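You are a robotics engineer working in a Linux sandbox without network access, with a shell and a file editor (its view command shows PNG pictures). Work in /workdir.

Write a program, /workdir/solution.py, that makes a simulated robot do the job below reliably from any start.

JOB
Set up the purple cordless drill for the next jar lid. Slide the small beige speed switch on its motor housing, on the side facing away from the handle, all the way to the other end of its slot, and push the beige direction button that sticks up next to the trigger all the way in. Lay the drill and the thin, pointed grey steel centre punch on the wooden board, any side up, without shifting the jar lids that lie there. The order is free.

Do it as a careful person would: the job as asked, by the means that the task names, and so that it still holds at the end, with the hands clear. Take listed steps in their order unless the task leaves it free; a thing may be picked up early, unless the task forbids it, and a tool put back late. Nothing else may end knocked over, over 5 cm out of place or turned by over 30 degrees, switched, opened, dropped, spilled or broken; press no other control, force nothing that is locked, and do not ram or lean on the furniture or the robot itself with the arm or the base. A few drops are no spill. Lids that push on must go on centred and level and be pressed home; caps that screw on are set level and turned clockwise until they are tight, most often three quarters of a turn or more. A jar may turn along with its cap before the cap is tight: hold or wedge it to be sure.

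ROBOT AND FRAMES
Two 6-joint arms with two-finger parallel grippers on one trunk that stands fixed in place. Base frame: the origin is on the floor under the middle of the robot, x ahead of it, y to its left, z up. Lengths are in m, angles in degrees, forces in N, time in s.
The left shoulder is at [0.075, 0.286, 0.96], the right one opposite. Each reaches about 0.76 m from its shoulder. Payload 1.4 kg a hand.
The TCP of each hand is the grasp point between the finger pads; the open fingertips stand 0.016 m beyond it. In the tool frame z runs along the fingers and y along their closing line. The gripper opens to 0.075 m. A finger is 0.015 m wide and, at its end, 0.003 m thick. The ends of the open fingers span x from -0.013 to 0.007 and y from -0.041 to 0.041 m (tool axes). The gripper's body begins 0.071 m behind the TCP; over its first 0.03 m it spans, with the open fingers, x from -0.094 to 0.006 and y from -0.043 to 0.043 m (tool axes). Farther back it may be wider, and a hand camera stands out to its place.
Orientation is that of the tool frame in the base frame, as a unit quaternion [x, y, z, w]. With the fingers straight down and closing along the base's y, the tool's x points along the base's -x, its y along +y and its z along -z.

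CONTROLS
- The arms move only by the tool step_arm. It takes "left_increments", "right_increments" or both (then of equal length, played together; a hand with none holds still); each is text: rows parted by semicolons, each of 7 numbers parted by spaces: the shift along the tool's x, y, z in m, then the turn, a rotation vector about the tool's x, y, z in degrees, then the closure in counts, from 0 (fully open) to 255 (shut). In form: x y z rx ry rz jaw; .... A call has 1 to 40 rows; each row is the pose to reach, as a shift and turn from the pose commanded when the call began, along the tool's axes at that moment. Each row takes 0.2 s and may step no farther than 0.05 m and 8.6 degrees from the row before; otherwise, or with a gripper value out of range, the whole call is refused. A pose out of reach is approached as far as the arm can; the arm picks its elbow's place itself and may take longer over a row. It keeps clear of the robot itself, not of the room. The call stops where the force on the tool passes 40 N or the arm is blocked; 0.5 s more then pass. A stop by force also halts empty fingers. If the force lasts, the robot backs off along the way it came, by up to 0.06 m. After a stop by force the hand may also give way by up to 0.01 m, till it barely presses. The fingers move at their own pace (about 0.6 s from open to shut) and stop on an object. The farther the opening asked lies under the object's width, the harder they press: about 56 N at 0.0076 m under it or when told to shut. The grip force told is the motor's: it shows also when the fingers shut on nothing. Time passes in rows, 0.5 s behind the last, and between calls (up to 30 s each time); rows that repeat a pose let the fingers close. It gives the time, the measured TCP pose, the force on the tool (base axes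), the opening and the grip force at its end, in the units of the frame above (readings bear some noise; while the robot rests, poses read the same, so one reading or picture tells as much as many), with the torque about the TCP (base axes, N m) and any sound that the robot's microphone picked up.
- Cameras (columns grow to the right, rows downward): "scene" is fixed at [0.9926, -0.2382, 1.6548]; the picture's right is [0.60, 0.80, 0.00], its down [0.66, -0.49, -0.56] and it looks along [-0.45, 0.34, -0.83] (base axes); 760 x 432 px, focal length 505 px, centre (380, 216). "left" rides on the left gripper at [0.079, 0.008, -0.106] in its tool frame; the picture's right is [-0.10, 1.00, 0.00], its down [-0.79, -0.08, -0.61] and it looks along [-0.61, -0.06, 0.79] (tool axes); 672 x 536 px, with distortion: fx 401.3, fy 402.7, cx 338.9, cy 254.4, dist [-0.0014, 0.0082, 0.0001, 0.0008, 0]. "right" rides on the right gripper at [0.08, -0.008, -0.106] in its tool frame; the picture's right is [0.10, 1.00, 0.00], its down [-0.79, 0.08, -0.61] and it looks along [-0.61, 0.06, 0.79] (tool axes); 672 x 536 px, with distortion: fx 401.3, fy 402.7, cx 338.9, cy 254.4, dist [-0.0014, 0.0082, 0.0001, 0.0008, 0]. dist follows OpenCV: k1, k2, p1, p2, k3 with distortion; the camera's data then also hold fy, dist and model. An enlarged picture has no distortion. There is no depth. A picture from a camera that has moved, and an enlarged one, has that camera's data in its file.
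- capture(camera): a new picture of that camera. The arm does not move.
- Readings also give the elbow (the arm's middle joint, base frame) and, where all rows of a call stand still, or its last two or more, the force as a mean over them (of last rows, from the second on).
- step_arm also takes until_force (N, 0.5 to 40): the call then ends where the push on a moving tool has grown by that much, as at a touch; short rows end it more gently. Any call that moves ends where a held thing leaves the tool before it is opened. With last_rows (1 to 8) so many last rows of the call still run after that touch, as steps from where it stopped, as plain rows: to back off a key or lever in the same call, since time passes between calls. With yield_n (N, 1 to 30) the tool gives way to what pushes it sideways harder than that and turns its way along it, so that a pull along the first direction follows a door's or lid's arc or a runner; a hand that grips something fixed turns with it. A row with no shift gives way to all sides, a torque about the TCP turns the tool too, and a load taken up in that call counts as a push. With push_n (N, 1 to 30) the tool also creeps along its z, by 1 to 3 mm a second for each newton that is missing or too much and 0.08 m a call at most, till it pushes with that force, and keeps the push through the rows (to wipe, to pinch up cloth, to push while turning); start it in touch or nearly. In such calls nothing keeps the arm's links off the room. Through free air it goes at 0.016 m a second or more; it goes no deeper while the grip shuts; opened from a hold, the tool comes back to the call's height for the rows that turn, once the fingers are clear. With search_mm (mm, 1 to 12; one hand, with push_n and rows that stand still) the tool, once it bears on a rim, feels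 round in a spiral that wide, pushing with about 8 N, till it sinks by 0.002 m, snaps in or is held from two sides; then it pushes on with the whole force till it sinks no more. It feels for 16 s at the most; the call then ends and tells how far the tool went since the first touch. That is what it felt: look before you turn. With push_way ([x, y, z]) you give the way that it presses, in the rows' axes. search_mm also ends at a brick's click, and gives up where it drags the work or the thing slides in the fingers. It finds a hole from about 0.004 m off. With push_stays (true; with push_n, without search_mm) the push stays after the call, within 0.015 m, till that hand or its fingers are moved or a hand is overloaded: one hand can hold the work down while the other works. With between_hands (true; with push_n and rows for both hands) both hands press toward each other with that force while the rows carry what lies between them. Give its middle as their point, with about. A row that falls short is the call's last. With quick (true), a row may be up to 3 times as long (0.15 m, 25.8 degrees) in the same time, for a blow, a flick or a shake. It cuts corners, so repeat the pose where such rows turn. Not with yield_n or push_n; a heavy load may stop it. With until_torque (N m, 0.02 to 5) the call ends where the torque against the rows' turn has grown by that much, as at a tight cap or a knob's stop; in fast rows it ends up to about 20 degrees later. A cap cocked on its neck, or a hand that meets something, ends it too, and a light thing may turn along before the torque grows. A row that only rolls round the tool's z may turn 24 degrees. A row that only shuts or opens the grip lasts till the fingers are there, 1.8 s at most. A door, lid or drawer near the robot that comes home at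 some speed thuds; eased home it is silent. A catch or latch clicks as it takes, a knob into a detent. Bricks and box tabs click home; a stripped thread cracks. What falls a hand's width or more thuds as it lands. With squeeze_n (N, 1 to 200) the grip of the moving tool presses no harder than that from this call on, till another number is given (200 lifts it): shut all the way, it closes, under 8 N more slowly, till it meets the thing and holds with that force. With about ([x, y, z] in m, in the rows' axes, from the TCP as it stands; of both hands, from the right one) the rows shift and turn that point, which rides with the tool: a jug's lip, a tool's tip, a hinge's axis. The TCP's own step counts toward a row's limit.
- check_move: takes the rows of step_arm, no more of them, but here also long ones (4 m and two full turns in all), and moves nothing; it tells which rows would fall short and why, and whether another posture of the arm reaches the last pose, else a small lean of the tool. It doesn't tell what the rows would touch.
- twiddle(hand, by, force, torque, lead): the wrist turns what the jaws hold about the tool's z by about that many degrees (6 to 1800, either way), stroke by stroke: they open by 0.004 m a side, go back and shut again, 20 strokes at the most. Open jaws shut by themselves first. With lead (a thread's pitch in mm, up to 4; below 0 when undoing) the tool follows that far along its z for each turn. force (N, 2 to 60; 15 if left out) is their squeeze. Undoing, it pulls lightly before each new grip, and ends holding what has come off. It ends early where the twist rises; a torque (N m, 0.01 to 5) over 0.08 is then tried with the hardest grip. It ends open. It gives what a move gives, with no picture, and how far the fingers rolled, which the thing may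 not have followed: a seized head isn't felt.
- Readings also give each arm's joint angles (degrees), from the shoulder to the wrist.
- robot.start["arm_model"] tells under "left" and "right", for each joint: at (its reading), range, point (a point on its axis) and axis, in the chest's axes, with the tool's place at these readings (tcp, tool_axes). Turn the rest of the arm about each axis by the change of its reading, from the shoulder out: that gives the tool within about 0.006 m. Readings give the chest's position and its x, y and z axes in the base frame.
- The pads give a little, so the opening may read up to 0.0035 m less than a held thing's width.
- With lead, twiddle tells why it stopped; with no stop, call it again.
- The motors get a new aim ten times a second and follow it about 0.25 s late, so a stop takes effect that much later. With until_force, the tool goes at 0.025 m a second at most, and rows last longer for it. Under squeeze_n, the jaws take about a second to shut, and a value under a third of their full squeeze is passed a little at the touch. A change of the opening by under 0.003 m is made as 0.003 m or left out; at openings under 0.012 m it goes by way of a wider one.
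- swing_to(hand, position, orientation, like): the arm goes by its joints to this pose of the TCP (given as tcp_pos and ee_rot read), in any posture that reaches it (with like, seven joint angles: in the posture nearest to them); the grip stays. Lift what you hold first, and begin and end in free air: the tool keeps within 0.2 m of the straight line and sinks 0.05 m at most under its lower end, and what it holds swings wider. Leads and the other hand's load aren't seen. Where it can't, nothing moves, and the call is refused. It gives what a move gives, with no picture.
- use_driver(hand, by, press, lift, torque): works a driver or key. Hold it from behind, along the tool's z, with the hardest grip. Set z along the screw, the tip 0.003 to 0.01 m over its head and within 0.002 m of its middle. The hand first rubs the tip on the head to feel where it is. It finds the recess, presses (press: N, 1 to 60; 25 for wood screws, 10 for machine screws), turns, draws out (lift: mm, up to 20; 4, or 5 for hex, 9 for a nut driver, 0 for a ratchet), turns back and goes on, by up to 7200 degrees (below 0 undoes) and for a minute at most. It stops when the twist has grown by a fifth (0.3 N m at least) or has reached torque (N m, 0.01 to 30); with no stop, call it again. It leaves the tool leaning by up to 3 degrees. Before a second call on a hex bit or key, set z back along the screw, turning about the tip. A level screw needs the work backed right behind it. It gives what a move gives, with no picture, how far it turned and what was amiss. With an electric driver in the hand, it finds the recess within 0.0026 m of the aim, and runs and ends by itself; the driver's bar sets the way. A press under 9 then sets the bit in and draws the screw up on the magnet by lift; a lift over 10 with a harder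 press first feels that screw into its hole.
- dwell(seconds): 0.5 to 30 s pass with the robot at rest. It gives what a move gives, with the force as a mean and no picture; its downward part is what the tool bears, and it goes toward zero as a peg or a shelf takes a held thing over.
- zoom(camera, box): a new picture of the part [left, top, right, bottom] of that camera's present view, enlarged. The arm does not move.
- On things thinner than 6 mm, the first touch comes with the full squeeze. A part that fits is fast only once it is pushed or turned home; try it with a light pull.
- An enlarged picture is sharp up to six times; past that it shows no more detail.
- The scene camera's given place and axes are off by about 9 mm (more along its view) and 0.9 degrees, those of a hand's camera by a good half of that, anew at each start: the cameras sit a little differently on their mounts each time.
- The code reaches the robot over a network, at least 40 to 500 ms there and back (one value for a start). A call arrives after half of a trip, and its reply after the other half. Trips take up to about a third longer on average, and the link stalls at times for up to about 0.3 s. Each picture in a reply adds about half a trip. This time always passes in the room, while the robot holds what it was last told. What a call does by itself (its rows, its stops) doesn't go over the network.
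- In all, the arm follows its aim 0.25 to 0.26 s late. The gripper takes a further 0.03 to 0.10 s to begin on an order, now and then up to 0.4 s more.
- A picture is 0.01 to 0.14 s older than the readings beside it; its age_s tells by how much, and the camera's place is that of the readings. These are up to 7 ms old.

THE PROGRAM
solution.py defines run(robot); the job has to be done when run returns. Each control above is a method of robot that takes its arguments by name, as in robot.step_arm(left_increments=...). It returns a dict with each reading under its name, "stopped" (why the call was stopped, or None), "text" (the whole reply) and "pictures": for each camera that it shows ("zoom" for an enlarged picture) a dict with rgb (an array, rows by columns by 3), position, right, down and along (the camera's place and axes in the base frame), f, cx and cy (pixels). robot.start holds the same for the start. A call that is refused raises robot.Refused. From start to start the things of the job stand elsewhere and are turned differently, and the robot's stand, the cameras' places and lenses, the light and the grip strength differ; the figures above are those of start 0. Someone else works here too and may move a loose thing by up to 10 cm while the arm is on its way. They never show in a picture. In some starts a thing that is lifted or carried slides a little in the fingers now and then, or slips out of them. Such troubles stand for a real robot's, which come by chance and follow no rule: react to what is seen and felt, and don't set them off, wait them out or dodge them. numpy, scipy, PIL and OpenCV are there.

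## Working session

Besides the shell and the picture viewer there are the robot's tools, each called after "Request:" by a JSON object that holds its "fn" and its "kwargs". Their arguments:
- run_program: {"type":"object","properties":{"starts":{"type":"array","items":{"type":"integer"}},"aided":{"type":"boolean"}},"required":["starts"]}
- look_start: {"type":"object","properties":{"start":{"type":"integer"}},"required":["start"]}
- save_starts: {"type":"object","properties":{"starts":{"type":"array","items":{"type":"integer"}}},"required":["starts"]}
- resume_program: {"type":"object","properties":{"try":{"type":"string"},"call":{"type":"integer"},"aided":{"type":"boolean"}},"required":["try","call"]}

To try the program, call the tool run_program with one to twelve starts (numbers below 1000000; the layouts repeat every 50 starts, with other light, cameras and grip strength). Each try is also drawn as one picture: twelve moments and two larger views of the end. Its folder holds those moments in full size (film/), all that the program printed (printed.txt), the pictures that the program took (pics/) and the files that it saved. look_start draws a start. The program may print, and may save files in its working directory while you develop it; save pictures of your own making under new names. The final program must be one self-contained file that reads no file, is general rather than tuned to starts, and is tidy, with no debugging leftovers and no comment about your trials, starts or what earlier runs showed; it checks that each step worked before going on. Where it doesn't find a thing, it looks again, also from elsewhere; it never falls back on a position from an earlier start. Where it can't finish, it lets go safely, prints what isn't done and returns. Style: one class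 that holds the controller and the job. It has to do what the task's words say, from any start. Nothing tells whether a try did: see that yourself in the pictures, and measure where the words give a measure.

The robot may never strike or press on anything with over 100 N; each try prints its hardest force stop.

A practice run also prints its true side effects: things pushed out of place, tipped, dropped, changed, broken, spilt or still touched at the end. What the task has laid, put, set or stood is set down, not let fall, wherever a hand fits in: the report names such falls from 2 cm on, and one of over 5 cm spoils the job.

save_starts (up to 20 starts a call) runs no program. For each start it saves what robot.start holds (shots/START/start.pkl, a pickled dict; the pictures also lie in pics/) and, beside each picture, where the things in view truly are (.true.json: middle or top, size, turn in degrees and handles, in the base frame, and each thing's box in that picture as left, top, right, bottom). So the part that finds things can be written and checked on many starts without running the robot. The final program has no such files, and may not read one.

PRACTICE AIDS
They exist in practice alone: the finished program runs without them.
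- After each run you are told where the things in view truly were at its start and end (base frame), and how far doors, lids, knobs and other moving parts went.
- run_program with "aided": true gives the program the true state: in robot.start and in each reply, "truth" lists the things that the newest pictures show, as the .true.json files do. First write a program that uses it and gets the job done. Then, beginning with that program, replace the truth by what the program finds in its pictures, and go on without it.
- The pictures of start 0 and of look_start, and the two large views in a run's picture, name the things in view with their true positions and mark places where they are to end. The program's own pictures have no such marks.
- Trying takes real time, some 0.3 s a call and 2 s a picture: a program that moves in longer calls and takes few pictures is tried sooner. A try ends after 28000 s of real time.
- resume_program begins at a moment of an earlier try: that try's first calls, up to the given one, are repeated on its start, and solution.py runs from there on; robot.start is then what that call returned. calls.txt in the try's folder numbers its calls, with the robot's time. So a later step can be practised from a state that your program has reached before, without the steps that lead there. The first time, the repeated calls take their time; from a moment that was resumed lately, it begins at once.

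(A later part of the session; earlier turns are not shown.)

```bash
cd /workdir/dev; sed -n 1,270p src/f_plan.py
```

```text
# ---------------------------------------------------------------------------------- ways to handle them

STANDOFF = 0.1  # a hand lines up this far back along its fingers
FINGERTIP = np.array([0.0, 0.0, 0.016])
HANDLE_YAW = 78.0


def make_grip(point, heading, pinch, tilts, costs, hanging, side=0.0, creep=0.0):
    """A way to hold a thing: the fingers' pinch lies on its point.

    The thing can pivot about the closing line, so it may be taken and set down at any of the tilts.
    In the air it hangs as if it had been taken at the tilt called hanging, and as it is set
    down it swings back by creep.
    """
    return SimpleNamespace(point=np.array(point), heading=heading, pinch=np.array(pinch), side=side,
                           tilts=np.array(tilts, float), costs=np.array(costs, float), hanging=hanging,
                           overshoot=turn(Z, heading) @ shift(x=creep) @ turn(Z, -heading))


def tool_of(grip, stance):
    """The tool's pose for a stance: the pinch's x, y and z, the heading and the tilt."""
    x, y, z, heading, tilt = np.moveaxis(np.asarray(stance), -1, 0)
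    return shift(x, y, z) @ pointing(heading, tilt, grip.side) @ shift(*-grip.pinch)


def stance_of(grip, pose, tilt):
    return np.r_[apply(pose, grip.point), yaw_of(pose) + grip.heading, tilt]


def tool_on(grip, tilt):
    """The tool's pose in the frame of the thing that it grips."""
    return tool_of(grip, stance_of(grip, identity(), tilt))


def on_handle(along):
    return apply(flat(-0.0035, 0.0007, 0, HANDLE_YAW), [along, 0, 0])


def pressing_tools():
    """Poses of the shut fingers on top of the direction button, in the drill's frame, and their costs."""
    heading, tilt = combinations(np.arange(0, 360, 45), (0, 10, 20))
    aim = shift(0.0064, 0.0278 - 0.0016 * np.abs(np.sin(np.radians(heading))), 0.0257)
    return aim @ pointing(heading, tilt) @ shift(-0.0002 * tilt, 0, -FINGERTIP[2]), tilt / 15


def sliding_tools(way):
    """Poses in the drill's frame with the fingers' sloped edge on the housing, to push the switch that way along x."""
    swing, lean = combinations((0, -15, 15), (0, -15, 15))
    aim = shift(0.0097 - 0.0235 * way, 0.0885, 0)
    return aim @ pointing(swing - 90, 40, lean) @ shift(0.0123, 0, -0.0082), (np.abs(swing) + np.abs(lean)) / 12


FROM_MOTOR = make_grip(on_handle(-0.032), HANDLE_YAW - 180, (-0.006, 0, 0.001), (0, 10, 20, 30, 38),
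                       (0, 0, 0.3, 0.8, 2), hanging=-8)
FROM_BATTERY = make_grip(on_handle(-0.023), HANDLE_YAW, (-0.005, 0, 0.002), (20, 28, 35, 42, 48),
                         (1.2, 0.5, 0, 0.5, 3), hanging=52, creep=0.014)
COLLAR_GRIPS = [make_grip((0.059, 0.0605, 0), heading, (-0.002, 0, 0.004), [tilt], [(side / 12)**2 + tilt / 40], tilt, side)
                for heading, tilts in ((180, (10, 20, 30, 38)), (0, (0, 15)))
                for tilt, side in zip(*combinations(tilts, (0, -10, 10, -16, 16)))]
DRILL_THING = SimpleNamespace(
    name="drill", parts=DRILL, fit=fit_drill_near, least_quality=0.35, half_height=DRILL_HALF_HEIGHT, weight=10.5, mass_centre=np.array([0.015, 0.01, 0]),
    opening=FULL_OPENING, release=0.062, held_width=(0.034, 0.056), middle=np.zeros(3), droop=10.0, check_lift=0.0,
    feet=np.array([(-30, 60, 0), (35, 60, 0), (0, -97, 0)]) / 1000,
    balls=np.array([(-40, 60, 0, 31), (0, 60, 0, 33), (40, 60, 0, 30), (85, 60, 0, 19), (0, 5, 0, 26), (-12, -40, 0, 25),
                    (-24, -100, 0, 34), (12, -100, 0, 34)] + [(x, 60, 0, 8) for x in range(115, 210, 15)]) / 1000,
    grips=[FROM_MOTOR, FROM_BATTERY])
PUNCH_THING = SimpleNamespace(
    name="punch", parts=PUNCH, fit=fit_punch, least_quality=0.4, half_height=PUNCH_HALF_HEIGHT, weight=0.5, mass_centre=np.zeros(3),
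    opening=0.028, release=0.024, held_width=(0.005, 0.016), middle=np.array([0.017, 0, 0]), droop=0.0, check_lift=0.014,
    feet=np.array([(-34, 0, 0), (60, 0, 0)]) / 1000,
    balls=np.array([(x, 0, 0, 7) for x in range(-28, 65, 15)]) / 1000,
    grips=[make_grip((0.003, 0, -PUNCH_HALF_HEIGHT), heading, FINGERTIP + (0.006 * np.sign(tilt), -0.00015 * side, 0), [tilt],
                     [abs(tilt) / 25 + (side / 12)**2], tilt, side)
           for heading, tilt, side in zip(*combinations((0, 180), (-22, -10, 0, 15, 30, 38), (0, -12, 12, -24, 24)))])

# ----------------------------------------------------------------------------------------------- planning

HOPELESS = 60.0  # the cost from which a plan isn't tried
NO_WAY = 2 * HOPELESS  # the same for a whole chain of steps
CARRY_COST = 3.0


def risk(slack, scale):
    """The cost of having only so much room to spare."""
    return 3 * np.exp(np.minimum(-slack / scale, 3)) + 15 * (slack < 0)


def prism(area, top, bottom=0.0, pad=0.0):
    return SimpleNamespace(distance=distance_to(area), top=top, bottom=bottom, pad=pad)


def discs(centres, radius):
    return np.any([length(MAP - np.asarray(centre)[:2]) < radius for centre in centres] + [MAP[..., 0] > np.inf], 0)


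def footprint(parts, pose):
    return area_under(*(apply(pose, part.corners) for part in parts))


def fixed_obstacles():
    return {"table": prism(np.ones(MAP.shape[:2], bool), TABLE_TOP),
            "platform": prism(area_under(PLATFORM.corners), PLATFORM.corners[:, 2].max(), pad=0.012,
                              bottom=PLATFORM.corners[:, 2].min()),
            "posts": prism(discs([arm_base(hand) for hand in HANDS] + [MAST.corners.mean(0)], 0.055), 2.0, BOARD_TOP)}


def obstacles_in(scene):
    """Everything that a hand or a carried thing could hit, as named upright prisms."""
    drill, punch = scene.poses["drill"], scene.poses["punch"]
    return {**fixed_obstacles(),
            "clutter": prism(scene.clutter, TABLE_TOP + 0.022),
            "board": prism(footprint(BOARD, scene.board), BOARD_TOP),
            "lids": prism(discs(scene.lids, LID_RADIUS), BOARD_TOP + LID_HEIGHT, pad=0.008),
            "drill": prism(footprint([part for part in DRILL if part is not BIT], drill), drill[2, 3] + DRILL_HALF_HEIGHT),
            "drill bit": prism(footprint([BIT], drill), drill[2, 3] + 0.004),
            "punch": prism(footprint(PUNCH, punch), punch[2, 3] + PUNCH_HALF_HEIGHT)}


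def make_scene(earlier, views, board, drill, punch):
    """All that planning needs to know of the table. Lids that were seen earlier may be hidden now."""
    lids = [lid for view in views for lid in find_lids(view, board)]
    if earlier.board is not None:
        board = board @ turn(Z, 180 * (board[:3, 0] @ earlier.board[:3, 0] < 0))
        lids += [apply(board @ inverse(earlier.board), lid) for lid in earlier.lids]
    lids = [lid for count, lid in enumerate(lids) if all(length(lid - other) > 1.5 * LID_RADIUS for other in lids[:count])]
    bare = seen = behind_things = False
    for view in views:
        things = copy.copy(view)
        things.hidden = np.zeros_like(view.hidden)
        for parts, pose in ((DRILL, drill), (PUNCH, punch), (BOARD, board)):
            hide_parts(things, parts, pose, 3)
        covered = sample(things.hidden, project(view, map_points(TABLE_TOP))) > 0
        bare_here, seen_here = bare_table(view)
        bare, seen, behind_things = bare | bare_here, seen | seen_here & ~covered, behind_things | covered
    table = table_outline(bare | behind_things & ~seen)
    shaded = distance_to(footprint(DRILL, drill) | footprint(BOARD, board)) < 0.025
    clutter = ndimage.binary_erosion(table, iterations=3) & seen & ~bare & ~shaded
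    scene = SimpleNamespace(board=board, lids=lids, poses={"drill": drill, "punch": punch}, failures=earlier.failures,
                            bare=bare, clutter=ndimage.binary_opening(clutter, np.ones((2, 2))),
                            support={TABLE_TOP: distance_to(~table) - 0.03,
                                     BOARD_TOP: edge_margin(board, map_points(BOARD_TOP)) - 0.008})
    scene.obstacles = obstacles_in(scene)
    return scene


def without(scene, thing):
    """The scene as it will be once a thing is out of the way."""
    scene = copy.copy(scene)
    scene.obstacles = {name: obstacle for name, obstacle in scene.obstacles.items() if not name.startswith(thing.name)}
    return scene


def all_but(scene, thing):
    return list(without(scene, thing).obstacles.values())


def above(obstacles, level):
    return [obstacle for obstacle in obstacles if obstacle.top > level + 0.002]


def clearance(obstacles, balls, from_above=False):
    """The least gap between sets of balls and obstacles, in space or as seen from above."""
    cells, z = cells_of(balls), balls[..., 2]
    gap = np.full(z.shape, np.inf)
    for obstacle in obstacles:
        rise = 0 if from_above else np.maximum(np.maximum(z - obstacle.top, obstacle.bottom - z), 0)
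        gap = np.minimum(gap, np.hypot(obstacle.distance[cells], rise) - obstacle.pad)
    return (gap - balls[..., 3]).min(-1)


def reach_risk(hand, tools):
    joints, stretch = solve_joints(hand, tools)
    room = np.minimum(joints - JOINT_LOW, JOINT_HIGH - joints).min(-1)
    return risk(stretch - 0.002, 0.008) + risk(room - 1, 5) + HOPELESS * ((stretch < 0) | (room < 0))


def approach_risk(scene, hand, tools, opening, obstacles, lift=0.0):
    """The cost of bringing a hand to poses along its fingers. Poses where it has failed cost more."""
    back = tools @ shift(z=-STANDOFF)
    total = np.maximum(reach_risk(hand, tools), reach_risk(hand, back))
    open_ = total < HOPELESS
    balls = hand_balls(opening)
    stages = (shift(z=lift) @ tools[open_], tools[open_] @ shift(z=-STANDOFF / 2), back[open_])
    total[open_] += risk(np.min([clearance(obstacles, moved_balls(stage, balls)) for stage in stages], 0), 0.01)
    for failed in scene.failures[hand]:
        apart = length(spot(tools) - spot(failed)) / 0.05 + length(tools[..., :3, 2] - failed[:3, 2]) / 0.3
        total += 4 * np.exp(-apart - length(tools[..., :3, 0] - failed[:3, 0]))
    return total


def grip_risks(scene, thing, hand, grip, poses, opening=None):
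    """The cost of gripping a thing at each of its poses, with each tilt."""
    tools = poses[..., None, :, :] @ np.array([tool_on(grip, tilt) for tilt in grip.tilts])
    return grip.costs + approach_risk(scene, hand, tools, opening or thing.opening, all_but(scene, thing), thing.check_lift)


def level_under(thing, poses):
    return np.where(poses[..., 2, 3] - thing.half_height > TABLE_TOP + BOARD_THICKNESS / 2, BOARD_TOP, TABLE_TOP)


def goal_risk(scene, thing, poses):
    """The cost of leaving a thing at poses. Best is the middle of the board, toward its end without lids."""
    lids = np.sign(sum(apply(inverse(scene.board), lid)[0] for lid in scene.lids))
    local = apply(inverse(scene.board) @ poses, thing.middle)[..., :2] + (0.05 * lids, 0)
    margin = ((0.13, 0.11) - np.abs(local)).min(-1)
    on_board = (level_under(thing, poses) == BOARD_TOP) & (edge_margin(scene.board, apply(poses, thing.feet)).min(-1) > -0.01)
    return np.where(on_board, 8 * np.exp(-np.maximum(margin, 0) / 0.015) - 400 * np.minimum(margin, 0), np.inf)


def resting_risk(scene, thing, level, poses, reserved=()):
    support = scene.support[level][cells_of(apply(poses, thing.feet))].min(-1)
    gap = clearance(above(all_but(scene, thing), level) + list(reserved), moved_balls(poses, thing.balls), True)
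    return risk(support, 0.012) + risk(gap, 0.016)


def make_places(poses, costs):
    return SimpleNamespace(poses=poses, costs=costs, setting={})


def resting_places(scene, thing, level, grain, reserved=()):
    """Poses in which a thing can lie on the table or the board, and what each costs."""
    yaws = np.arange(0, 360, 3 + 450 * grain)
    if level == BOARD_TOP:
        x, y, yaw = combinations(np.arange(-0.18, 0.18, grain), np.arange(-0.12, 0.12, grain), yaws)
        poses = scene.board @ flat(x, y, thing.half_height, yaw)
    else:
        x, y, yaw = combinations(np.arange(0.24, 0.68, grain), np.arange(-0.4, 0.41, grain), yaws)
        poses = flat(x, y, level + thing.half_height, yaw)
    poses = poses[scene.support[level][cells_of(apply(poses, thing.feet))].min(-1) > 0]
    poses = poses[np.any([length(spot(poses) - arm_base(hand)) < 0.75 for hand in HANDS], 0)]
    costs = resting_risk(scene, thing, level, poses, reserved)
    return poses[costs < 10], costs[costs < 10]


def goal_places(scene, thing, grain, reserved=()):
    poses, costs = resting_places(scene, thing, BOARD_TOP, grain, reserved)
    costs = costs + goal_risk(scene, thing, poses)
    return make_places(poses[costs < 25], costs[costs < 25])


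def setting_risks(scene, thing, hand, grip, places):
    """The cost of setting a thing down at each place with a grip, and the best tilt for it."""
    if (hand, id(grip)) not in places.setting:
        risks = grip_risks(scene, thing, hand, grip, places.poses @ grip.overshoot, thing.release)
        places.setting[hand, id(grip)] = places.costs + risks.min(-1), grip.tilts[risks.argmin(-1)]
    return places.setting[hand, id(grip)]


def hanging_poses(thing, grip, tools):
    """How a thing hangs in the fingers at these tool poses: level across, and with its front end drooping."""
    pivot = flat(*grip.point, HANDLE_YAW)
    droop = pivot @ turn(X, [0.0, thing.droop]) @ inverse(pivot)
    return (tools @ inverse(tool_on(grip, grip.hanging)))[..., None, :, :] @ droop


def route_ends(option, index):
    """The first and the last stance of a carry, with headings that the wrist can turn between."""
    ends = np.array([stance_of(option.grip, option.start, option.take_tilt),
                     stance_of(option.grip, option.goals[index] @ option.grip.overshoot, option.set_tilts[index])])
    bearings = np.degrees(np.arctan2(*(ends[:, :2] - arm_base(option.hand)[:2]).T[::-1]))
    ends[:, 3] = bearings + (ends[:, 3] - bearings + 180) % 360 - 180
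    return ends


def plan_route(scene, thing, hand, grip, first, last):
    """The lowest safe way to carry a thing from one stance to another: its cost and four stances."""
    lift, lead, swing = combinations(np.arange(0.03, 0.15, 0.012), (0, 0.15, 0.3), (0, 0.5, 1))
    risen = first + lead[:, None] * (last - first)
    risen[:, 4] += swing * (grip.tilts[np.abs(grip.tilts - grip.hanging).argmin()] - risen[:, 4])
    over = np.tile(last, (len(lift), 1))
```

```bash
cd /workdir/dev; sed -n 271,520p src/f_plan.py
```

```text
    risen[:, 2] = over[:, 2] = max(first[2], last[2]) + lift
    corners = np.stack(np.broadcast_arrays(first, risen, over, last), 1)
    levels = [stance[2] - grip.point[2] - thing.half_height for stance in (first, last)]
    obstacles = all_but(scene, thing)
    legs = ((np.linspace(0.25, 0.75, 3), above(obstacles, levels[0] + 0.004), 0.008),
            (np.linspace(0, 1, 11), obstacles, 0.012), (np.array([0.5]), above(obstacles, levels[1] + 0.004), 0.008))
    total = 12 * lift + 3 * lead + 0.2 * swing
    reach = np.zeros(len(lift))
    for leg, (shares, near, scale) in enumerate(legs):
        tools = tool_of(grip, corners[:, leg, None] + shares[:, None] * np.diff(corners, axis=1)[:, leg, None])
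        load = moved_balls(hanging_poses(thing, grip, tools), thing.balls)
        gap = np.minimum(clearance(near, load).min(-1), clearance(near, moved_balls(tools, hand_balls(thing.held_width[1]))))
        over_lids = clearance([scene.obstacles["lids"]], load, True).min((1, 2)) < 0
        total = total + risk(gap.min(1), scale) + 0.1 * thing.weight * over_lids
        reach = np.maximum(reach, reach_risk(hand, tools).max(1))
    total = total + reach
    return total.min(), corners[total.argmin()]


def carry_options(scene, thing, grips, start, places):
    """For each hand and grip that can take a thing at start: the cost of bringing it to each place."""
    options = []
    for hand in HANDS:
        for grip in grips:
            taking = grip_risks(scene, thing, hand, grip, start)
            if taking.min() < HOPELESS:
                options.append(SimpleNamespace(thing=thing, hand=hand, grip=grip, start=start, goals=places.poses,
                                               cost=taking.min(), take_tilt=grip.tilts[taking.argmin()]))
    options = sorted(options, key=lambda option: option.cost)[:24]
    for option in options:
        setting, option.set_tilts = setting_risks(scene, thing, option.hand, option.grip, places)
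        option.costs = CARRY_COST + option.cost + setting
    return options


def make_carry(option, index, route, load, cost):
    return SimpleNamespace(thing=option.thing, hand=option.hand, grip=option.grip, goal=option.goals[index],
                           route=route, load=load, cost=option.costs[index] + cost)


def with_route(scene, option, index):
    """The whole carry of an option to one of its goals."""
    cost, route = plan_route(scene, option.thing, option.hand, option.grip, *route_ends(option, index))
    return make_carry(option, index, route, option.thing.weight, cost)


def best_carry(scene, thing, start, places, tries):
    """The best carry of a thing to any of the places; None if there is none."""
    ranked = [(option.costs[index], option, index) for option in carry_options(scene, thing, thing.grips, start, places)
              for index in spread_out(places.poses, option.costs, tries, 0.03)]
    best = SimpleNamespace(cost=HOPELESS)
    for least, option, index in sorted(ranked, key=lambda item: item[0])[:2 * tries]:
        if least < best.cost:
            best = min(best, with_route(scene, option, index), key=lambda carry: carry.cost)
    return best if best.cost < HOPELESS else None


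def press_risks(scene, hand, drills):
    tools, costs = pressing_tools()
    return costs + approach_risk(scene, hand, drills[..., None, :, :] @ tools, 0.0, all_but(scene, DRILL_THING))


def slide_risks(scene, hand, drills, way):
    tools, costs = sliding_tools(way)
    return costs + np.maximum(*(approach_risk(scene, hand, drills[..., None, :, :] @ shift(x=way * past) @ tools, 0.0,
                                              all_but(scene, DRILL_THING)) for past in (0.0, 0.04)))


def hold_risks(scene, hand, drills):
    return grip_risks(scene, DRILL_THING, hand, FROM_BATTERY, drills)


def plan_press(scene, drill):
    costs = np.array([press_risks(scene, hand, drill) for hand in HANDS])
    hand, index = np.unravel_index(costs.argmin(), costs.shape)
    return SimpleNamespace(hand=HANDS[hand], tool=pressing_tools()[0][index], cost=costs.min())


def plan_slide(scene, drill, way):
    """Which hand holds the drill down, and how, while the other slides the switch."""
    plans = []
    grip = FROM_BATTERY
    holds, slides = np.array([tool_on(grip, tilt) for tilt in grip.tilts]), sliding_tools(way)[0]
    for hand in HANDS:
        holder = arm_balls(OTHER[hand], drill @ holds, DRILL_THING.held_width[1])[:, None]
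        gap = np.minimum(*(ball_gap(holder, arm_balls(hand, drill @ slides @ shift(z=-back), 0.0)) for back in (0, STANDOFF)))
        costs = hold_risks(scene, OTHER[hand], drill)[:, None] + slide_risks(scene, hand, drill, way) + risk(gap - 0.015, 0.015)
        hold, slide = np.unravel_index(costs.argmin(), costs.shape)
        plans.append(SimpleNamespace(hand=hand, hold_tilt=grip.tilts[hold], index=slide, tool=slides[slide], cost=costs.min()))
    return min(plans, key=lambda plan: plan.cost)


def work_spots(scene, goals, press, slide_way):
    """The places where the drill can be worked on, each costed with that work and the way on to a goal."""
    thing = DRILL_THING
    poses, costs = (np.concatenate(both) for both in zip(*(resting_places(scene, thing, level, 0.02)
                                                           for level in (TABLE_TOP, BOARD_TOP))))

    def sliding(drills):
        return np.min([hold_risks(scene, OTHER[hand], drills).min(-1) + slide_risks(scene, hand, drills, slide_way).min(-1)
                       for hand in HANDS], 0)

    def leaving(drills):
        ways = [CARRY_COST + grip_risks(scene, thing, hand, grip, drills).min(-1)
                + setting_risks(scene, thing, hand, grip, goals)[0].min(initial=np.inf)
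                for hand in HANDS for grip in thing.grips]
        return np.min(ways + [goal_risk(scene, thing, drills)], 0)

    def pressing(drills):
        return np.min([press_risks(scene, hand, drills).min(-1) for hand in HANDS], 0)

    resting = costs
    for work in [sliding] * abs(slide_way) + [leaving] + [pressing] * press:
        costs = costs + work(poses)
        kept = costs < min(costs.min(initial=np.inf) + 12, NO_WAY)
        poses, costs, resting = poses[kept], costs[kept], resting[kept]
    spots = make_places(poses, resting)
    spots.work = costs - resting
    return spots


def plan_carries(scene, start, spots, goals, press, slide_way):
    """Where to work on a drill that lies at start, and where to leave it.

    The plan's first is the carry to the work spot and its last the carry from there to the board;
    either is None if it isn't needed. press and slide_way tell what work is left.
    """
    options = carry_options(scene, DRILL_THING, DRILL_THING.grips, start, spots)
    costs = np.min([option.costs for option in options] + [np.full(len(spots.poses), np.inf)], 0) + spots.work
    best = SimpleNamespace(spot=start, first=None, last=None, cost=NO_WAY)
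    for index in [None] + spread_out(spots.poses, costs, 10, 0.06):
        plan = SimpleNamespace(spot=start, first=None, last=None, cost=0.0)
        if index is not None:
            if costs[index] >= best.cost:
                break
            plan.first = min((with_route(scene, option, index) for option in options), key=lambda carry: carry.cost)
            plan.spot, plan.cost = plan.first.goal, plan.first.cost
        plan.cost += plan_slide(scene, plan.spot, slide_way).cost if slide_way else 0
        plan.cost += plan_press(scene, plan.spot).cost if press else 0
        last, staying = best_carry(scene, DRILL_THING, plan.spot, goals, 3), goal_risk(scene, DRILL_THING, plan.spot)
        if last is not None and last.cost < staying:
            plan.last = last
        plan.cost += plan.last.cost if plan.last else staying
        best = min(best, plan, key=lambda plan: plan.cost)
    return best


def drags(scene, work_left):
    """A few short drags of the drill by its collar, to where it is easier to take or better to leave."""
    thing, start = DRILL_THING, scene.poses["drill"]
    level, collar = float(level_under(thing, start)), shift(*COLLAR_GRIPS[0].point)
    x, y, yaw = combinations(np.arange(-0.1, 0.101, 0.02), np.arange(-0.1, 0.101, 0.02), np.arange(-45, 46, 15))
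    shares = np.linspace(0, 1, 5)[:, None]
    ways = shift(shares * x, shares * y) @ start @ collar @ turn(Z, shares * yaw) @ inverse(collar)
    resting = resting_risk(scene, thing, level, ways)
    ends = make_places(ways[-1], 10 * np.hypot(x, y) + np.abs(yaw) / 30 + np.maximum(resting.max(0) - resting[0], resting[-1]))
    taking = np.min([grip_risks(scene, thing, hand, grip, ends.poses).min(-1) for hand in HANDS for grip in thing.grips], 0)
    after = np.minimum(CARRY_COST + 2 * taking, np.inf if work_left else goal_risk(scene, thing, ends.poses))
    options = carry_options(scene, thing, COLLAR_GRIPS, start, ends)
    found = []
    for index in spread_out(ends.poses, after + np.min([option.costs for option in options], 0), 3, 0.06) if options else []:
        option = min(options, key=lambda option: option.costs[index])
        found.append(make_carry(option, index, route_ends(option, index).repeat(2, 0), 0.0, 0.0))
    return found


def plan_drill(scene, press, slide_way):
    """The best plan for the drill; its first may also be a drag."""
    goals = goal_places(scene, DRILL_THING, 0.007)
    spots = work_spots(scene, goals, press, slide_way)
    best = plan_carries(scene, scene.poses["drill"], spots, goals, press, slide_way)
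    for drag in drags(scene, press or slide_way) if best.cost > 7 * (1 + press + abs(slide_way)) else []:
        plan = plan_carries(scene, drag.goal, spots, goals, press, slide_way)
        plan.first, plan.cost = drag, plan.cost + drag.cost
        best = min(best, plan, key=lambda plan: plan.cost)
    return best


def spread_out(poses, costs, count, apart):
    """The indices of the cheapest poses that differ from one another."""
    marks = np.concatenate([spot(poses), apply(poses, (0.15, 0, 0))], -1)
    costs, chosen = costs.copy(), []
    while len(chosen) < count and np.isfinite(costs.min(initial=np.inf)):
        chosen.append(costs.argmin())
        costs[length(marks - marks[chosen[-1]]) < 0.7 * apart] = np.inf
    return chosen


def plan_punch(scene, drill_plan):
    """The carry of the punch to a place on the board that the drill and the hands on it won't need."""
    area = discs([], 0)
    for pose in [drill_plan.spot] + ([drill_plan.last.goal] if drill_plan.last else []):
        if level_under(DRILL_THING, pose) == BOARD_TOP:
            area |= footprint(DRILL, pose) | discs(apply(pose, [on_handle(-0.03), (0.02, 0.09, 0)]), 0.04)
    goals = goal_places(scene, PUNCH_THING, 0.012, [prism(area, BOARD_TOP, pad=0.006)])
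    farness = np.min([length(spot(goals.poses) - arm_base(hand)) for hand in HANDS], 0)
    likely = np.argsort(goals.costs + risk(0.7 - farness, 0.03))[:1500]
    carry = best_carry(scene, PUNCH_THING, scene.poses["punch"], make_places(goals.poses[likely], goals.costs[likely]), 4)
    if carry is None:
        raise RuntimeError("found no way to carry the punch")
    return carry


def plan_travel(scene, hand, start, goal, opening, other_arm):
    """Tool poses that take a free hand from start to goal: by its joints, and lifted over what is in the way."""
    shares = np.linspace(0, 1, 17)
    first, last = solve_joints(hand, np.array([start, goal]))[0]
    lift, pull = combinations((0, 0.03, 0.06, 0.1, 0.15), (0, 0.1, 0.2))
    hump = np.clip(4 * np.minimum(shares, 1 - shares), 0, 1)
    tools = joint_frames(hand, first + shares[:, None] * (last - first))[-1]
    offsets = pull[:, None, None] * (arm_base(hand) - spot(tools)) * (1, 1, 0) + lift[:, None, None] * UP
    ways = shift(*np.moveaxis(hump[:, None] * offsets, -1, 0)) @ tools
    inner = ways[:, 1:-1]
    gap = np.minimum(clearance(scene.obstacles.values(), moved_balls(inner, hand_balls(opening))),
                     ball_gap(arm_balls(hand, inner, opening), other_arm))
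    costs = (risk(gap, 0.02) + reach_risk(hand, inner)).mean(1) + 2 * lift + pull
    return np.concatenate([ways[costs.argmin(), 1:-1], goal[None]])


def parking_poses(hand, eye):
    """Tool poses beside the robot, first those in which the arm hides the least of the table from eye."""
    heading, radius = combinations(OUTWARD[hand] * np.arange(40, 116, 15), (0.24, 0.3))
    tools = shift(*arm_base(hand)[:2], 1.03) @ turn(Z, heading) @ shift(x=radius) @ FINGERS_DOWN
    shadows = on_level(eye, arm_balls(hand, tools, FULL_OPENING)[..., :3], TABLE_TOP)
    hiding = np.exp(-(length(shadows[..., :2] - (0.5, 0)) / 0.45)**4).sum(1)
    return tools[np.argsort(hiding + np.abs(np.abs(heading) - 70) / 50 + reach_risk(hand, tools))]


def poses_before_bare_table(scene, hand):
    """Tool poses in which a hand's camera sees its open fingertips against bare table, the best first."""
    x, y, heading = combinations(np.arange(0.22, 0.55, 0.04), np.arange(-0.5, 0.51, 0.04), np.arange(-90, 91, 30))
    tools = shift(x, y, 0.92) @ pointing(heading, 0)
    behind = on_level(apply(tools, HAND_CAMERA)[:, None], apply(tools, hand_balls(FULL_OPENING)[:4, :3]), TABLE_TOP)
    costs = risk(distance_to(~scene.bare)[cells_of(behind)].min(1) - 0.02, 0.02) + length(spot(tools) - arm_base(hand))
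    costs += reach_risk(hand, tools) + risk(clearance(scene.obstacles.values(), moved_balls(tools, hand_balls(FULL_OPENING))), 0.02)
    return tools[spread_out(tools, costs, 4, 0.06)]
```

```bash
cd /workdir/dev; cat src/g_job.py
```

```text
# ------------------------------------------------------------------------------------------- the job

FREE, LOADED, GENTLE = 0.035, 0.018, 0.008  # the length of a row
NEAR, CLOSE = 0.045, 0.018  # how far back along its fingers a hand takes its closer looks
HOLD_FORCE = 20
PRESS_FORCES = (12, 18, 24, 30)
SLIDE_FORCES = (12, 17, 22, 27, 32)
BUTTON_CORNER = 20  # mm²
MOST_STEPS = 18


def stepped(ways, stride):
    """Rows no longer than stride through the same number of poses for each hand."""
    rows = []
    for starts, ends in zip(ways.swapaxes(0, 1), ways.swapaxes(0, 1)[1:]):
        longest = max(length(spot(ends - starts)).max(), 0.28 * length(spin_of(inverse(starts) @ ends)).max())
        shares = np.linspace(0, 1, int(longest / stride) + 2)[1:]
        rows.append([between(start, end, shares) for start, end in zip(starts, ends)])
    return np.concatenate(rows, 1)


class DrillJob:
    """Controls the robot and does the job: look, plan, do one step, and look again."""

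    def __init__(self, robot):
        self.robot = robot
        self.readings = robot.start
        self.skew = {hand: identity() for hand in HANDS}  # how each wrist is truly turned against its reading
        self.command = {hand: self.read(hand) for hand in HANDS}
        self.trim = {hand: identity() for hand in HANDS}  # how each hand's command lies against its aim
        self.opening = {hand: FULL_OPENING for hand in HANDS}
        self.mount = {}  # how far each hand's camera sits from its given place, in the tool frame
        self.scene_correction = None
        self.scene = SimpleNamespace(board=None, lids=[], poses={}, failures={hand: [] for hand in HANDS},
                                     obstacles=fixed_obstacles())
        self.at_work = {}  # the thing that each hand is near
        self.doubts = []  # poses in which a closer look didn't find the thing
        self.button_in = False
        self.switch_way = -1  # along the drill's x
        self.switch_seen = self.switch_over = False

    # ---- moving

    def read(self, hand):
        return make_pose(self.readings[hand + "_tcp_pos"], Rotation.from_quat(self.readings[hand + "_ee_rot"]))

    def tool(self, hand):
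        return self.read(hand) @ self.skew[hand]

    def aim(self, hand):
        return self.command[hand] @ inverse(self.trim[hand])

    def arm(self, hand):
        return arm_balls(hand, self.read(hand), self.opening[hand])

    def settle(self, hand):
        """Count further moves from where friction has left the hand."""
        self.trim[hand] = inverse(self.tool(hand)) @ self.command[hand]

    def renew_command(self, hand):
        """Command a free hand to stay where it is; after a row that fell short its command is only roughly known."""
        with suppress(self.robot.Refused):
            pose = self.read(hand)
            self.readings = self.robot.swing_to(hand=hand, position=list(self.readings[hand + "_tcp_pos"]),
                                                orientation=list(self.readings[hand + "_ee_rot"]),
                                                like=list(self.readings[hand + "_joint angles"]))
            self.command[hand] = pose
        self.settle(hand)

    def play(self, commands):
        """One call with rows of commanded poses; keeps track of where the commands have got to."""
        increments = {}
        for hand, poses in commands.items():
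            steps, closure = inverse(self.command[hand]) @ poses, round(255 * (1 - self.opening[hand] / FULL_OPENING))
            increments[hand + "_increments"] = "; ".join(" ".join(f"{value:.5f}" for value in row) + f" {closure}"
                                                         for row in np.c_[spot(steps), np.degrees(spin_of(steps))])
        self.readings = self.robot.step_arm(**increments)
        if self.readings["stopped"]:
            for hand in HANDS:
                self.command[hand] = self.read(hand)
                self.settle(hand)
            raise RuntimeError(f"a move was stopped: {self.readings['stopped']}")
        short = re.search(r"out of reach.*?row (\d+)", self.readings["text"])
        self.command.update({hand: poses[int(short[1]) - 1 if short else -1] for hand, poses in commands.items()})
        if short:
            raise RuntimeError("an arm couldn't follow its way")

    def move(self, ways, stride):
        """Aim one hand or both through poses."""
        aims = stepped(np.array([[self.aim(hand), *way] for hand, way in ways.items()]), stride)
        rows = stepped(np.array([[self.command[hand], *within_reach(hand, way @ self.trim[hand])]
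                                 for hand, way in zip(ways, aims)]), FREE)
        for first in range(0, rows.shape[1], 40):
            self.play(dict(zip(ways, rows[:, first:first + 40])))

    def sweep(self, hand, way, stride):
        """A long move, over which the friction that the hand stood under is forgotten."""
        self.trim[hand] = inverse(self.skew[hand])
        self.move({hand: way}, stride)

    def set_opening(self, hand, opening):
        if opening != self.opening[hand]:
            self.opening[hand] = opening
            self.play({hand: self.command[hand][None]})

    def reach(self, hand, goal, stride, tolerance):
        """Bring a free hand to a pose. The soft arm stops short, so what is left is commanded again."""
        for _ in range(4):
            self.move({hand: [goal]}, stride)
            self.settle(hand)
            missing = length(spot(goal - self.tool(hand)))
            if missing < tolerance or missing > 0.03:
                break
        if missing > tolerance + 0.006:
            raise RuntimeError(f"the {hand} hand stays {1000 * missing:.0f} mm off its aim")

    def travel(self, hand, goal):
        if length(goal - self.tool(hand)).max() > 0.2 or length(spot(goal - self.tool(hand))) > 0.03:
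            self.sweep(hand, plan_travel(self.scene, hand, self.tool(hand), goal, self.opening[hand],
                                         self.arm(OTHER[hand])), FREE)
            self.settle(hand)

    def touch_down(self, hand, depth=0.003):
        """Lower a hand till it, or what it holds, rests on what is under it, and leave it aiming so much deeper."""
        stalled = 0
        for _ in range(50):
            height = self.read(hand)[2, 3]
            if height - self.command[hand][2, 3] > (0.008 if stalled >= 2 else 0.025):
                self.sweep(hand, [shift(z=-depth) @ self.tool(hand)], GENTLE)
                return
            self.move({hand: [shift(z=-0.005) @ self.aim(hand)]}, GENTLE)
            stalled = stalled + 1 if height - self.read(hand)[2, 3] < 0.002 else 0
        raise RuntimeError(f"the {hand} hand finds nothing to rest on")

    # ---- looking

    def view_of(self, camera, picture):
        """A picture with its camera set right and the robot marked as hidden."""
        if camera == "scene":
            view = make_view(picture, identity() if self.scene_correction is None else self.scene_correction)
        else:
            tool = self.tool(camera)
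            view = make_view(picture, tool @ shift(*-self.mount.get(camera, np.zeros(3))) @ inverse(self.read(camera)))
            hide_parts(view, gripper_parts(self.readings[camera + "_width"]), tool, 6 if camera in self.mount else 30)
        for hand in HANDS:
            if camera == "scene" or hand != camera and hand not in self.at_work:
                hide_balls(view, self.arm(hand))
        if camera == "scene" and self.scene_correction is not None:
            hide_parts(view, [PLATFORM, MAST], identity(), 3)
        return view

    def capture(self, camera):
        return self.view_of(camera, self.robot.capture(camera=camera)["pictures"][camera])

    def close_up(self, camera, view, point):
        """A sharp view of what lies round a point."""
        if camera != "scene":
            return view
        size = np.array(view.hidden.shape[::-1])
        half = np.array([0.11, 0.08]) / pixel_size(view, point)
        middle = np.clip(project(view, point), half, size - half)
        box = np.r_[middle - half, middle + half].astype(int).tolist()
        return self.view_of(camera, self.robot.zoom(camera=camera, box=box)["pictures"]["zoom"])

    def park(self, choice):
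        eye = np.array(self.robot.start["pictures"]["scene"]["position"])
        for hand in sorted(HANDS, key=lambda hand: -OUTWARD[hand] * self.tool(hand)[1, 3]):
            poses = parking_poses(hand, eye)
            elsewhere = poses[length(spot(poses - poses[0])) > 0.15]
            self.skew[hand] = identity()
            self.renew_command(hand)
            self.travel(hand, (poses, elsewhere)[choice][0])
            self.set_opening(hand, FULL_OPENING)

    def viewpoints(self):
        """Ever more views of the table: from the fixed camera with the arms out of its way, then from the hands."""
        for choice in (0, 1):
            self.park(choice)
            if self.scene_correction is None:
                self.scene_correction = camera_correction(self.capture("scene"))
            yield "scene", self.capture("scene")
        for hand in HANDS:
            for heading, radius in ((-40, 0.3), (-10, 0.3), (20, 0.3), (-45, 0.45), (-15, 0.45), (15, 0.45)):
                place = shift(*arm_base(hand)[:2], 1.0) @ turn(Z, OUTWARD[hand] * heading) @ shift(x=radius)
                self.travel(hand, place @ pointing(0, 100 * (radius - 0.45)))
                yield hand, self.capture(hand)
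            self.park(0)

    def find_punch(self, camera, view, board):
        """The bar that looks most like the punch. One that lies where the punch should be needs less proof."""
        known = [self.scene.poses["punch"]] if "punch" in self.scene.poses else []

        def credit(guess):
            return sum(np.interp(length(spot(guess - pose)), (0.03, 0.04, 0.15, 0.16), (0.12, 0, 0, -0.1)) for pose in known)

        def doubt(guess):
            return 0.1 * sum(length(spot(guess - pose)) < 0.03 for pose in self.doubts)

        best, best_rank = None, -np.inf
        for guess in sorted(punch_guesses(view, board) + known, key=lambda guess: doubt(guess) - credit(guess))[:12]:
            found = fit_punch(self.close_up(camera, view, spot(guess)), guess, 0.02, (0, 180))
            quality = found.quality + credit(guess)
            if found.seen > 0.5 and quality > 0.5 and quality - doubt(guess) > best_rank:
                centre = resting_place(view, board, spot(found.pose), PUNCH_HALF_HEIGHT)
                best, best_rank = flat(*centre, yaw_of(found.pose)), quality - doubt(guess)
            if best_rank > 0.62:
                break
        covered = [pose for pose in known if not in_sight(view, project(view, apply(pose, PUNCH_THING.balls[:, :3]))).all()]
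        return covered[0] if best is None and covered and camera == "scene" else best

    def survey(self):
        """Find the board, the lids, the drill and the punch, and where the table is free."""
        board = drill = punch = None
        views = []
        for camera, view in self.viewpoints():
            views.append(view)
            board = find_board(view) if board is None else board
            drill = find_drill(view, board) if drill is None else drill
            if drill is not None:
                hide_parts(view, DRILL, drill, 2)
            if board is not None:
                punch = self.find_punch(camera, view, board) if punch is None else punch
            missing = [name for name, pose in (("board", board), ("drill", drill), ("punch", punch)) if pose is None]
            if not missing:
                self.park(0)
                self.scene = make_scene(self.scene, views, board, drill, punch)
                return
        raise RuntimeError("can't find the " + " and the ".join(missing))

    def calibrate(self, hand):
        """Find out how a hand's camera sits, from where it sees its own fingertips."""
        if hand in self.mount:
            return
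        best_quality = 0.5
        for pose in poses_before_bare_table(self.scene, hand):
            self.travel(hand, pose)
            tool = self.tool(hand)
            found = fit_fingertips(make_view(self.robot.capture(camera=hand)["pictures"][hand], identity()), tool)
            if found.quality > best_quality:
                best_quality, self.mount[hand] = found.quality, spot(inverse(tool) @ found.pose)
            if best_quality > 0.75:
                break
        if hand not in self.mount:
            raise RuntimeError(f"can't make out the {hand} fingertips")

    def look_from(self, hand, thing, guess, tool, back):
        """Look at a thing from so far back along the fingers from a tool pose in its frame.

        That the thing lies level tells how the wrist is skewed.
        """
        self.reach(hand, guess @ tool @ shift(z=-back), LOADED, 0.001 + back / 15)
        view = self.capture(hand)
        found = thing.fit(view, guess, 0.036 if back == STANDOFF else 0.012)
        if found.quality < thing.least_quality or found.seen < 0.25:
            self.doubts.append(guess)
            raise RuntimeError(f"the {thing.name} isn't where it was seen")
        now = self.tool(hand)
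        righting = make_pose(spot(now), Rotation.from_rotvec(np.cross(found.pose[:3, 2], UP))) @ shift(*-spot(now))
        self.skew[hand] = self.skew[hand] @ inverse(now) @ righting @ now
        self.settle(hand)
        return SimpleNamespace(pose=righting @ found.pose, view=view, pose_in_view=found.pose)

    def approach(self, hand, thing, tool, opening):
        """Bring a hand near a tool pose in a thing's frame, guided by its camera; returns the last look."""
        self.calibrate(hand)
        pose = self.scene.poses[thing.name]
        self.at_work[hand] = thing
        self.travel(hand, pose @ tool @ shift(z=-STANDOFF))
        self.set_opening(hand, opening)
        pose = self.look_from(hand, thing, pose, tool, STANDOFF).pose
        return self.look_from(hand, thing, pose, tool, NEAR)

    def board_has_moved(self, carry):
        view = self.capture("scene")
        for pose in hanging_poses(carry.thing, carry.grip, self.tool(carry.hand)):
            hide_parts(view, carry.thing.parts, pose, 6)
        found = fit_board(view, self.scene.board)
        corners = [on_level(view.eye, apply(pose, BOARD[0].corners), BOARD_TOP) for pose in (found.pose, self.scene.board)]
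        return found.seen > 0.25 and (found.quality < 0.4 or length(corners[0] - corners[1]).max() > 0.02)

    # ---- handling

    def holds(self, hand, thing):
        return self.opening[hand] == 0 and thing.held_width[0] < self.readings[hand + "_width"] < thing.held_width[1]

    def take(self, hand, thing, tool):
        """Grip a thing with this tool pose in its frame; returns the thing's pose."""
        pose = self.approach(hand, thing, tool, thing.opening).pose
        self.reach(hand, shift(z=thing.check_lift) @ pose @ tool, GENTLE, 0.002)
        if thing.check_lift:
            self.touch_down(hand, 0.011)
        self.set_opening(hand, 0.0)
        if not self.holds(hand, thing):
            raise RuntimeError(f"the fingers missed the {thing.name}")
        return pose

    def withdraw(self):
        """Set down what the hands hold, and draw them back along their fingers."""
        while self.at_work:
            hand, thing = self.at_work.popitem()
            if self.holds(hand, thing):
                with suppress(RuntimeError):
                    self.touch_down(hand)
                self.set_opening(hand, min(max(thing.release, self.readings[hand + "_width"] + 0.016), FULL_OPENING))
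            with suppress(RuntimeError):
                self.move({hand: [self.tool(hand) @ shift(z=-STANDOFF)]}, LOADED)

    def bear(self, carry, start, end):
        """Lead a gripped thing between two places on its route, counted in legs, with the arm braced against its weight."""
        places = np.linspace(start, end, int(6 * abs(end - start)) + 2)[1:]
        stances = np.array([np.interp(places, np.arange(4), values) for values in carry.route.T]).T
        tools = tool_of(carry.grip, stances)
        loads = carry.load * np.clip(3 * np.minimum(places, 3 - places), 0, 1)
        centres = apply(hanging_poses(carry.thing, carry.grip, tools)[:, 0], carry.thing.mass_centre)
        self.sweep(carry.hand, bent(carry.hand, tools, np.outer(loads, UP), centres), LOADED)
        if not self.holds(carry.hand, carry.thing):
            raise RuntimeError(f"the {carry.thing.name} slipped out of the fingers")
        if length(spot(self.tool(carry.hand) - tools[-1])[:2]) > 0.035:
            raise RuntimeError(f"the {carry.thing.name} didn't get to where it was led")

    def carry(self, carry):
        """Take a thing and bring it down on its goal; if anything gets in the way, back to where it was."""
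        hand, thing, grip, route = carry.hand, carry.thing, carry.grip, carry.route
        tool = tool_on(grip, route[0, 4])
        pose = self.take(hand, thing, tool)
        error = stance_of(grip, pose, route[0, 4]) - route[0]
        error[2:4] = (apply(self.tool(hand), grip.pinch)[2] - route[0, 2], (error[3] + 180) % 360 - 180)
        route[:2] += error
        route[3, 2] += 0.008
        try:
            self.bear(carry, 0, 2)
            if carry.load and self.board_has_moved(carry):
                raise RuntimeError("the board has been moved")
            self.bear(carry, 2, 3)
        except RuntimeError:
            if self.holds(hand, thing):
                places = np.linspace(0, 3, 31)
                pinches = np.array([np.interp(places, np.arange(4), values) for values in route.T[:3]]).T
                self.bear(carry, places[length(pinches - spot(self.tool(hand))).argmin()], 0)
            raise
        self.scene.poses[thing.name] = carry.goal

    def press_button(self):
        """Push the direction button with shut fingers, ever harder till it is seen to be in."""
        plan = plan_press(self.scene, self.scene.poses["drill"])
        hand, tool = plan.hand, plan.tool
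        seen = self.approach(hand, DRILL_THING, tool, 0.0)
        for force in PRESS_FORCES:
            if button_area(seen.view, seen.pose_in_view) < BUTTON_CORNER:
                break
            drill = self.look_from(hand, DRILL_THING, seen.pose, tool, CLOSE).pose
            above, pushed = drill @ tool @ shift(z=-0.005), shift(z=-BUTTON_TRAVEL / 1000) @ drill @ tool
            self.reach(hand, above, GENTLE, 0.001)
            self.move({hand: [pushed, bent(hand, pushed, -force * UP, apply(pushed, FINGERTIP))]}, GENTLE)
            self.move({hand: [pushed, above]}, GENTLE)
            seen = self.look_from(hand, DRILL_THING, drill, tool, NEAR)
        if button_area(seen.view, seen.pose_in_view) >= BUTTON_CORNER:
            raise RuntimeError("the direction button didn't go in")
        self.button_in = True

    def switch_is_there(self, seen):
        """Whether the speed switch is at the other end of its slot from where it was first seen."""
        position = switch_position(seen.view, seen.pose_in_view)
        if not self.switch_seen:
            self.switch_seen, self.switch_way = True, -1 if position < SWITCH_TRAVEL / 2 else 1
        return (SWITCH_TRAVEL - position if self.switch_way < 0 else position) < 2.5

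    def slide_switch(self):
        """One hand holds the drill down by its handle; the other pushes the switch, ever harder till it is seen to be over."""
        way = self.switch_way
        plan = plan_slide(self.scene, self.scene.poses["drill"], way)
        hand, holder, tool = plan.hand, OTHER[plan.hand], plan.tool
        self.calibrate(hand)
        self.take(holder, DRILL_THING, tool_on(FROM_BATTERY, plan.hold_tilt))
        gripping = self.aim(holder)
        holding = bent(holder, gripping, -HOLD_FORCE * UP)
        self.move({holder: [holding]}, GENTLE)
        seen = self.approach(hand, DRILL_THING, tool, 0.0)
        for force in SLIDE_FORCES:
            if self.switch_is_there(seen) or self.switch_way != way:
                break
            drill = self.look_from(hand, DRILL_THING, seen.pose, tool, CLOSE).pose
            beside, start, end = drill @ shift([0, 0, 0.016 * way], [0.003, 0, 0]) @ tool
            point, lean = apply(drill, (0.014, 0.09, 0)), -(1 + force / 6) * drill[:3, 1]
            push = way * force * drill[:3, 0] + lean
            self.reach(hand, beside, GENTLE, 0.001)
            self.move({hand: [bent(hand, start, lean / 2, point), bent(hand, end, push, point)],
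                       holder: [holding, bent(holder, holding, -0.5 * push, point)]}, GENTLE)
            self.move({hand: [end, beside], holder: [holding, holding]}, GENTLE)
            seen = self.look_from(hand, DRILL_THING, drill, tool, NEAR)
        self.switch_over = self.switch_is_there(seen)
        self.move({holder: [gripping]}, GENTLE)
        if not self.switch_over and self.switch_way == way:
            raise RuntimeError("the speed switch didn't go over")

    # ---- deciding

    def left_to_do(self):
        placed = {thing.name: thing.name in self.scene.poses and np.isfinite(goal_risk(self.scene, thing, self.scene.poses[thing.name]))
                  for thing in (DRILL_THING, PUNCH_THING)}
        steps = {"slide the speed switch": self.switch_over, "push the direction button": self.button_in,
                 "lay the drill on the board": placed["drill"], "lay the punch on the board": placed["punch"]}
        return [step for step, done in steps.items() if not done]

    def do_next_step(self):
        """Do what comes next in the scene as it is now; returns False if nothing is left."""
        scene, work = self.scene, (not self.button_in, 0 if self.switch_over else self.switch_way)
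        plan = plan_drill(scene, *work) if goal_risk(scene, PUNCH_THING, scene.poses["punch"]) < 12 else None
        if plan is None or plan.cost > HOPELESS / 2:
            unhindered = plan_drill(without(scene, PUNCH_THING), *work)
            if plan is None or unhindered.cost < plan.cost - 20:
                self.carry(plan_punch(scene, unhindered))
                return True
        if plan.cost >= NO_WAY:
            raise RuntimeError("found no way to handle the drill")
        if plan.first:
            self.carry(plan.first)
        elif not self.button_in:
            self.press_button()
        elif not self.switch_over:
            self.slide_switch()
        elif plan.last:
            self.carry(plan.last)
        else:
            return False
        return True

    def run(self):
        for _ in range(MOST_STEPS):
            try:
                self.survey()
                if not self.do_next_step():
                    break
            except (RuntimeError, self.robot.Refused) as trouble:
                print(f"Trouble: {trouble}.")
                for hand in self.at_work:
                    self.scene.failures[hand].append(self.tool(hand))
            self.withdraw()
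        undone = self.left_to_do()
        print("Not done: " + ", ".join(undone) + "." if undone else "The job is done.")


def run(robot):
    DrillJob(robot).run()
```

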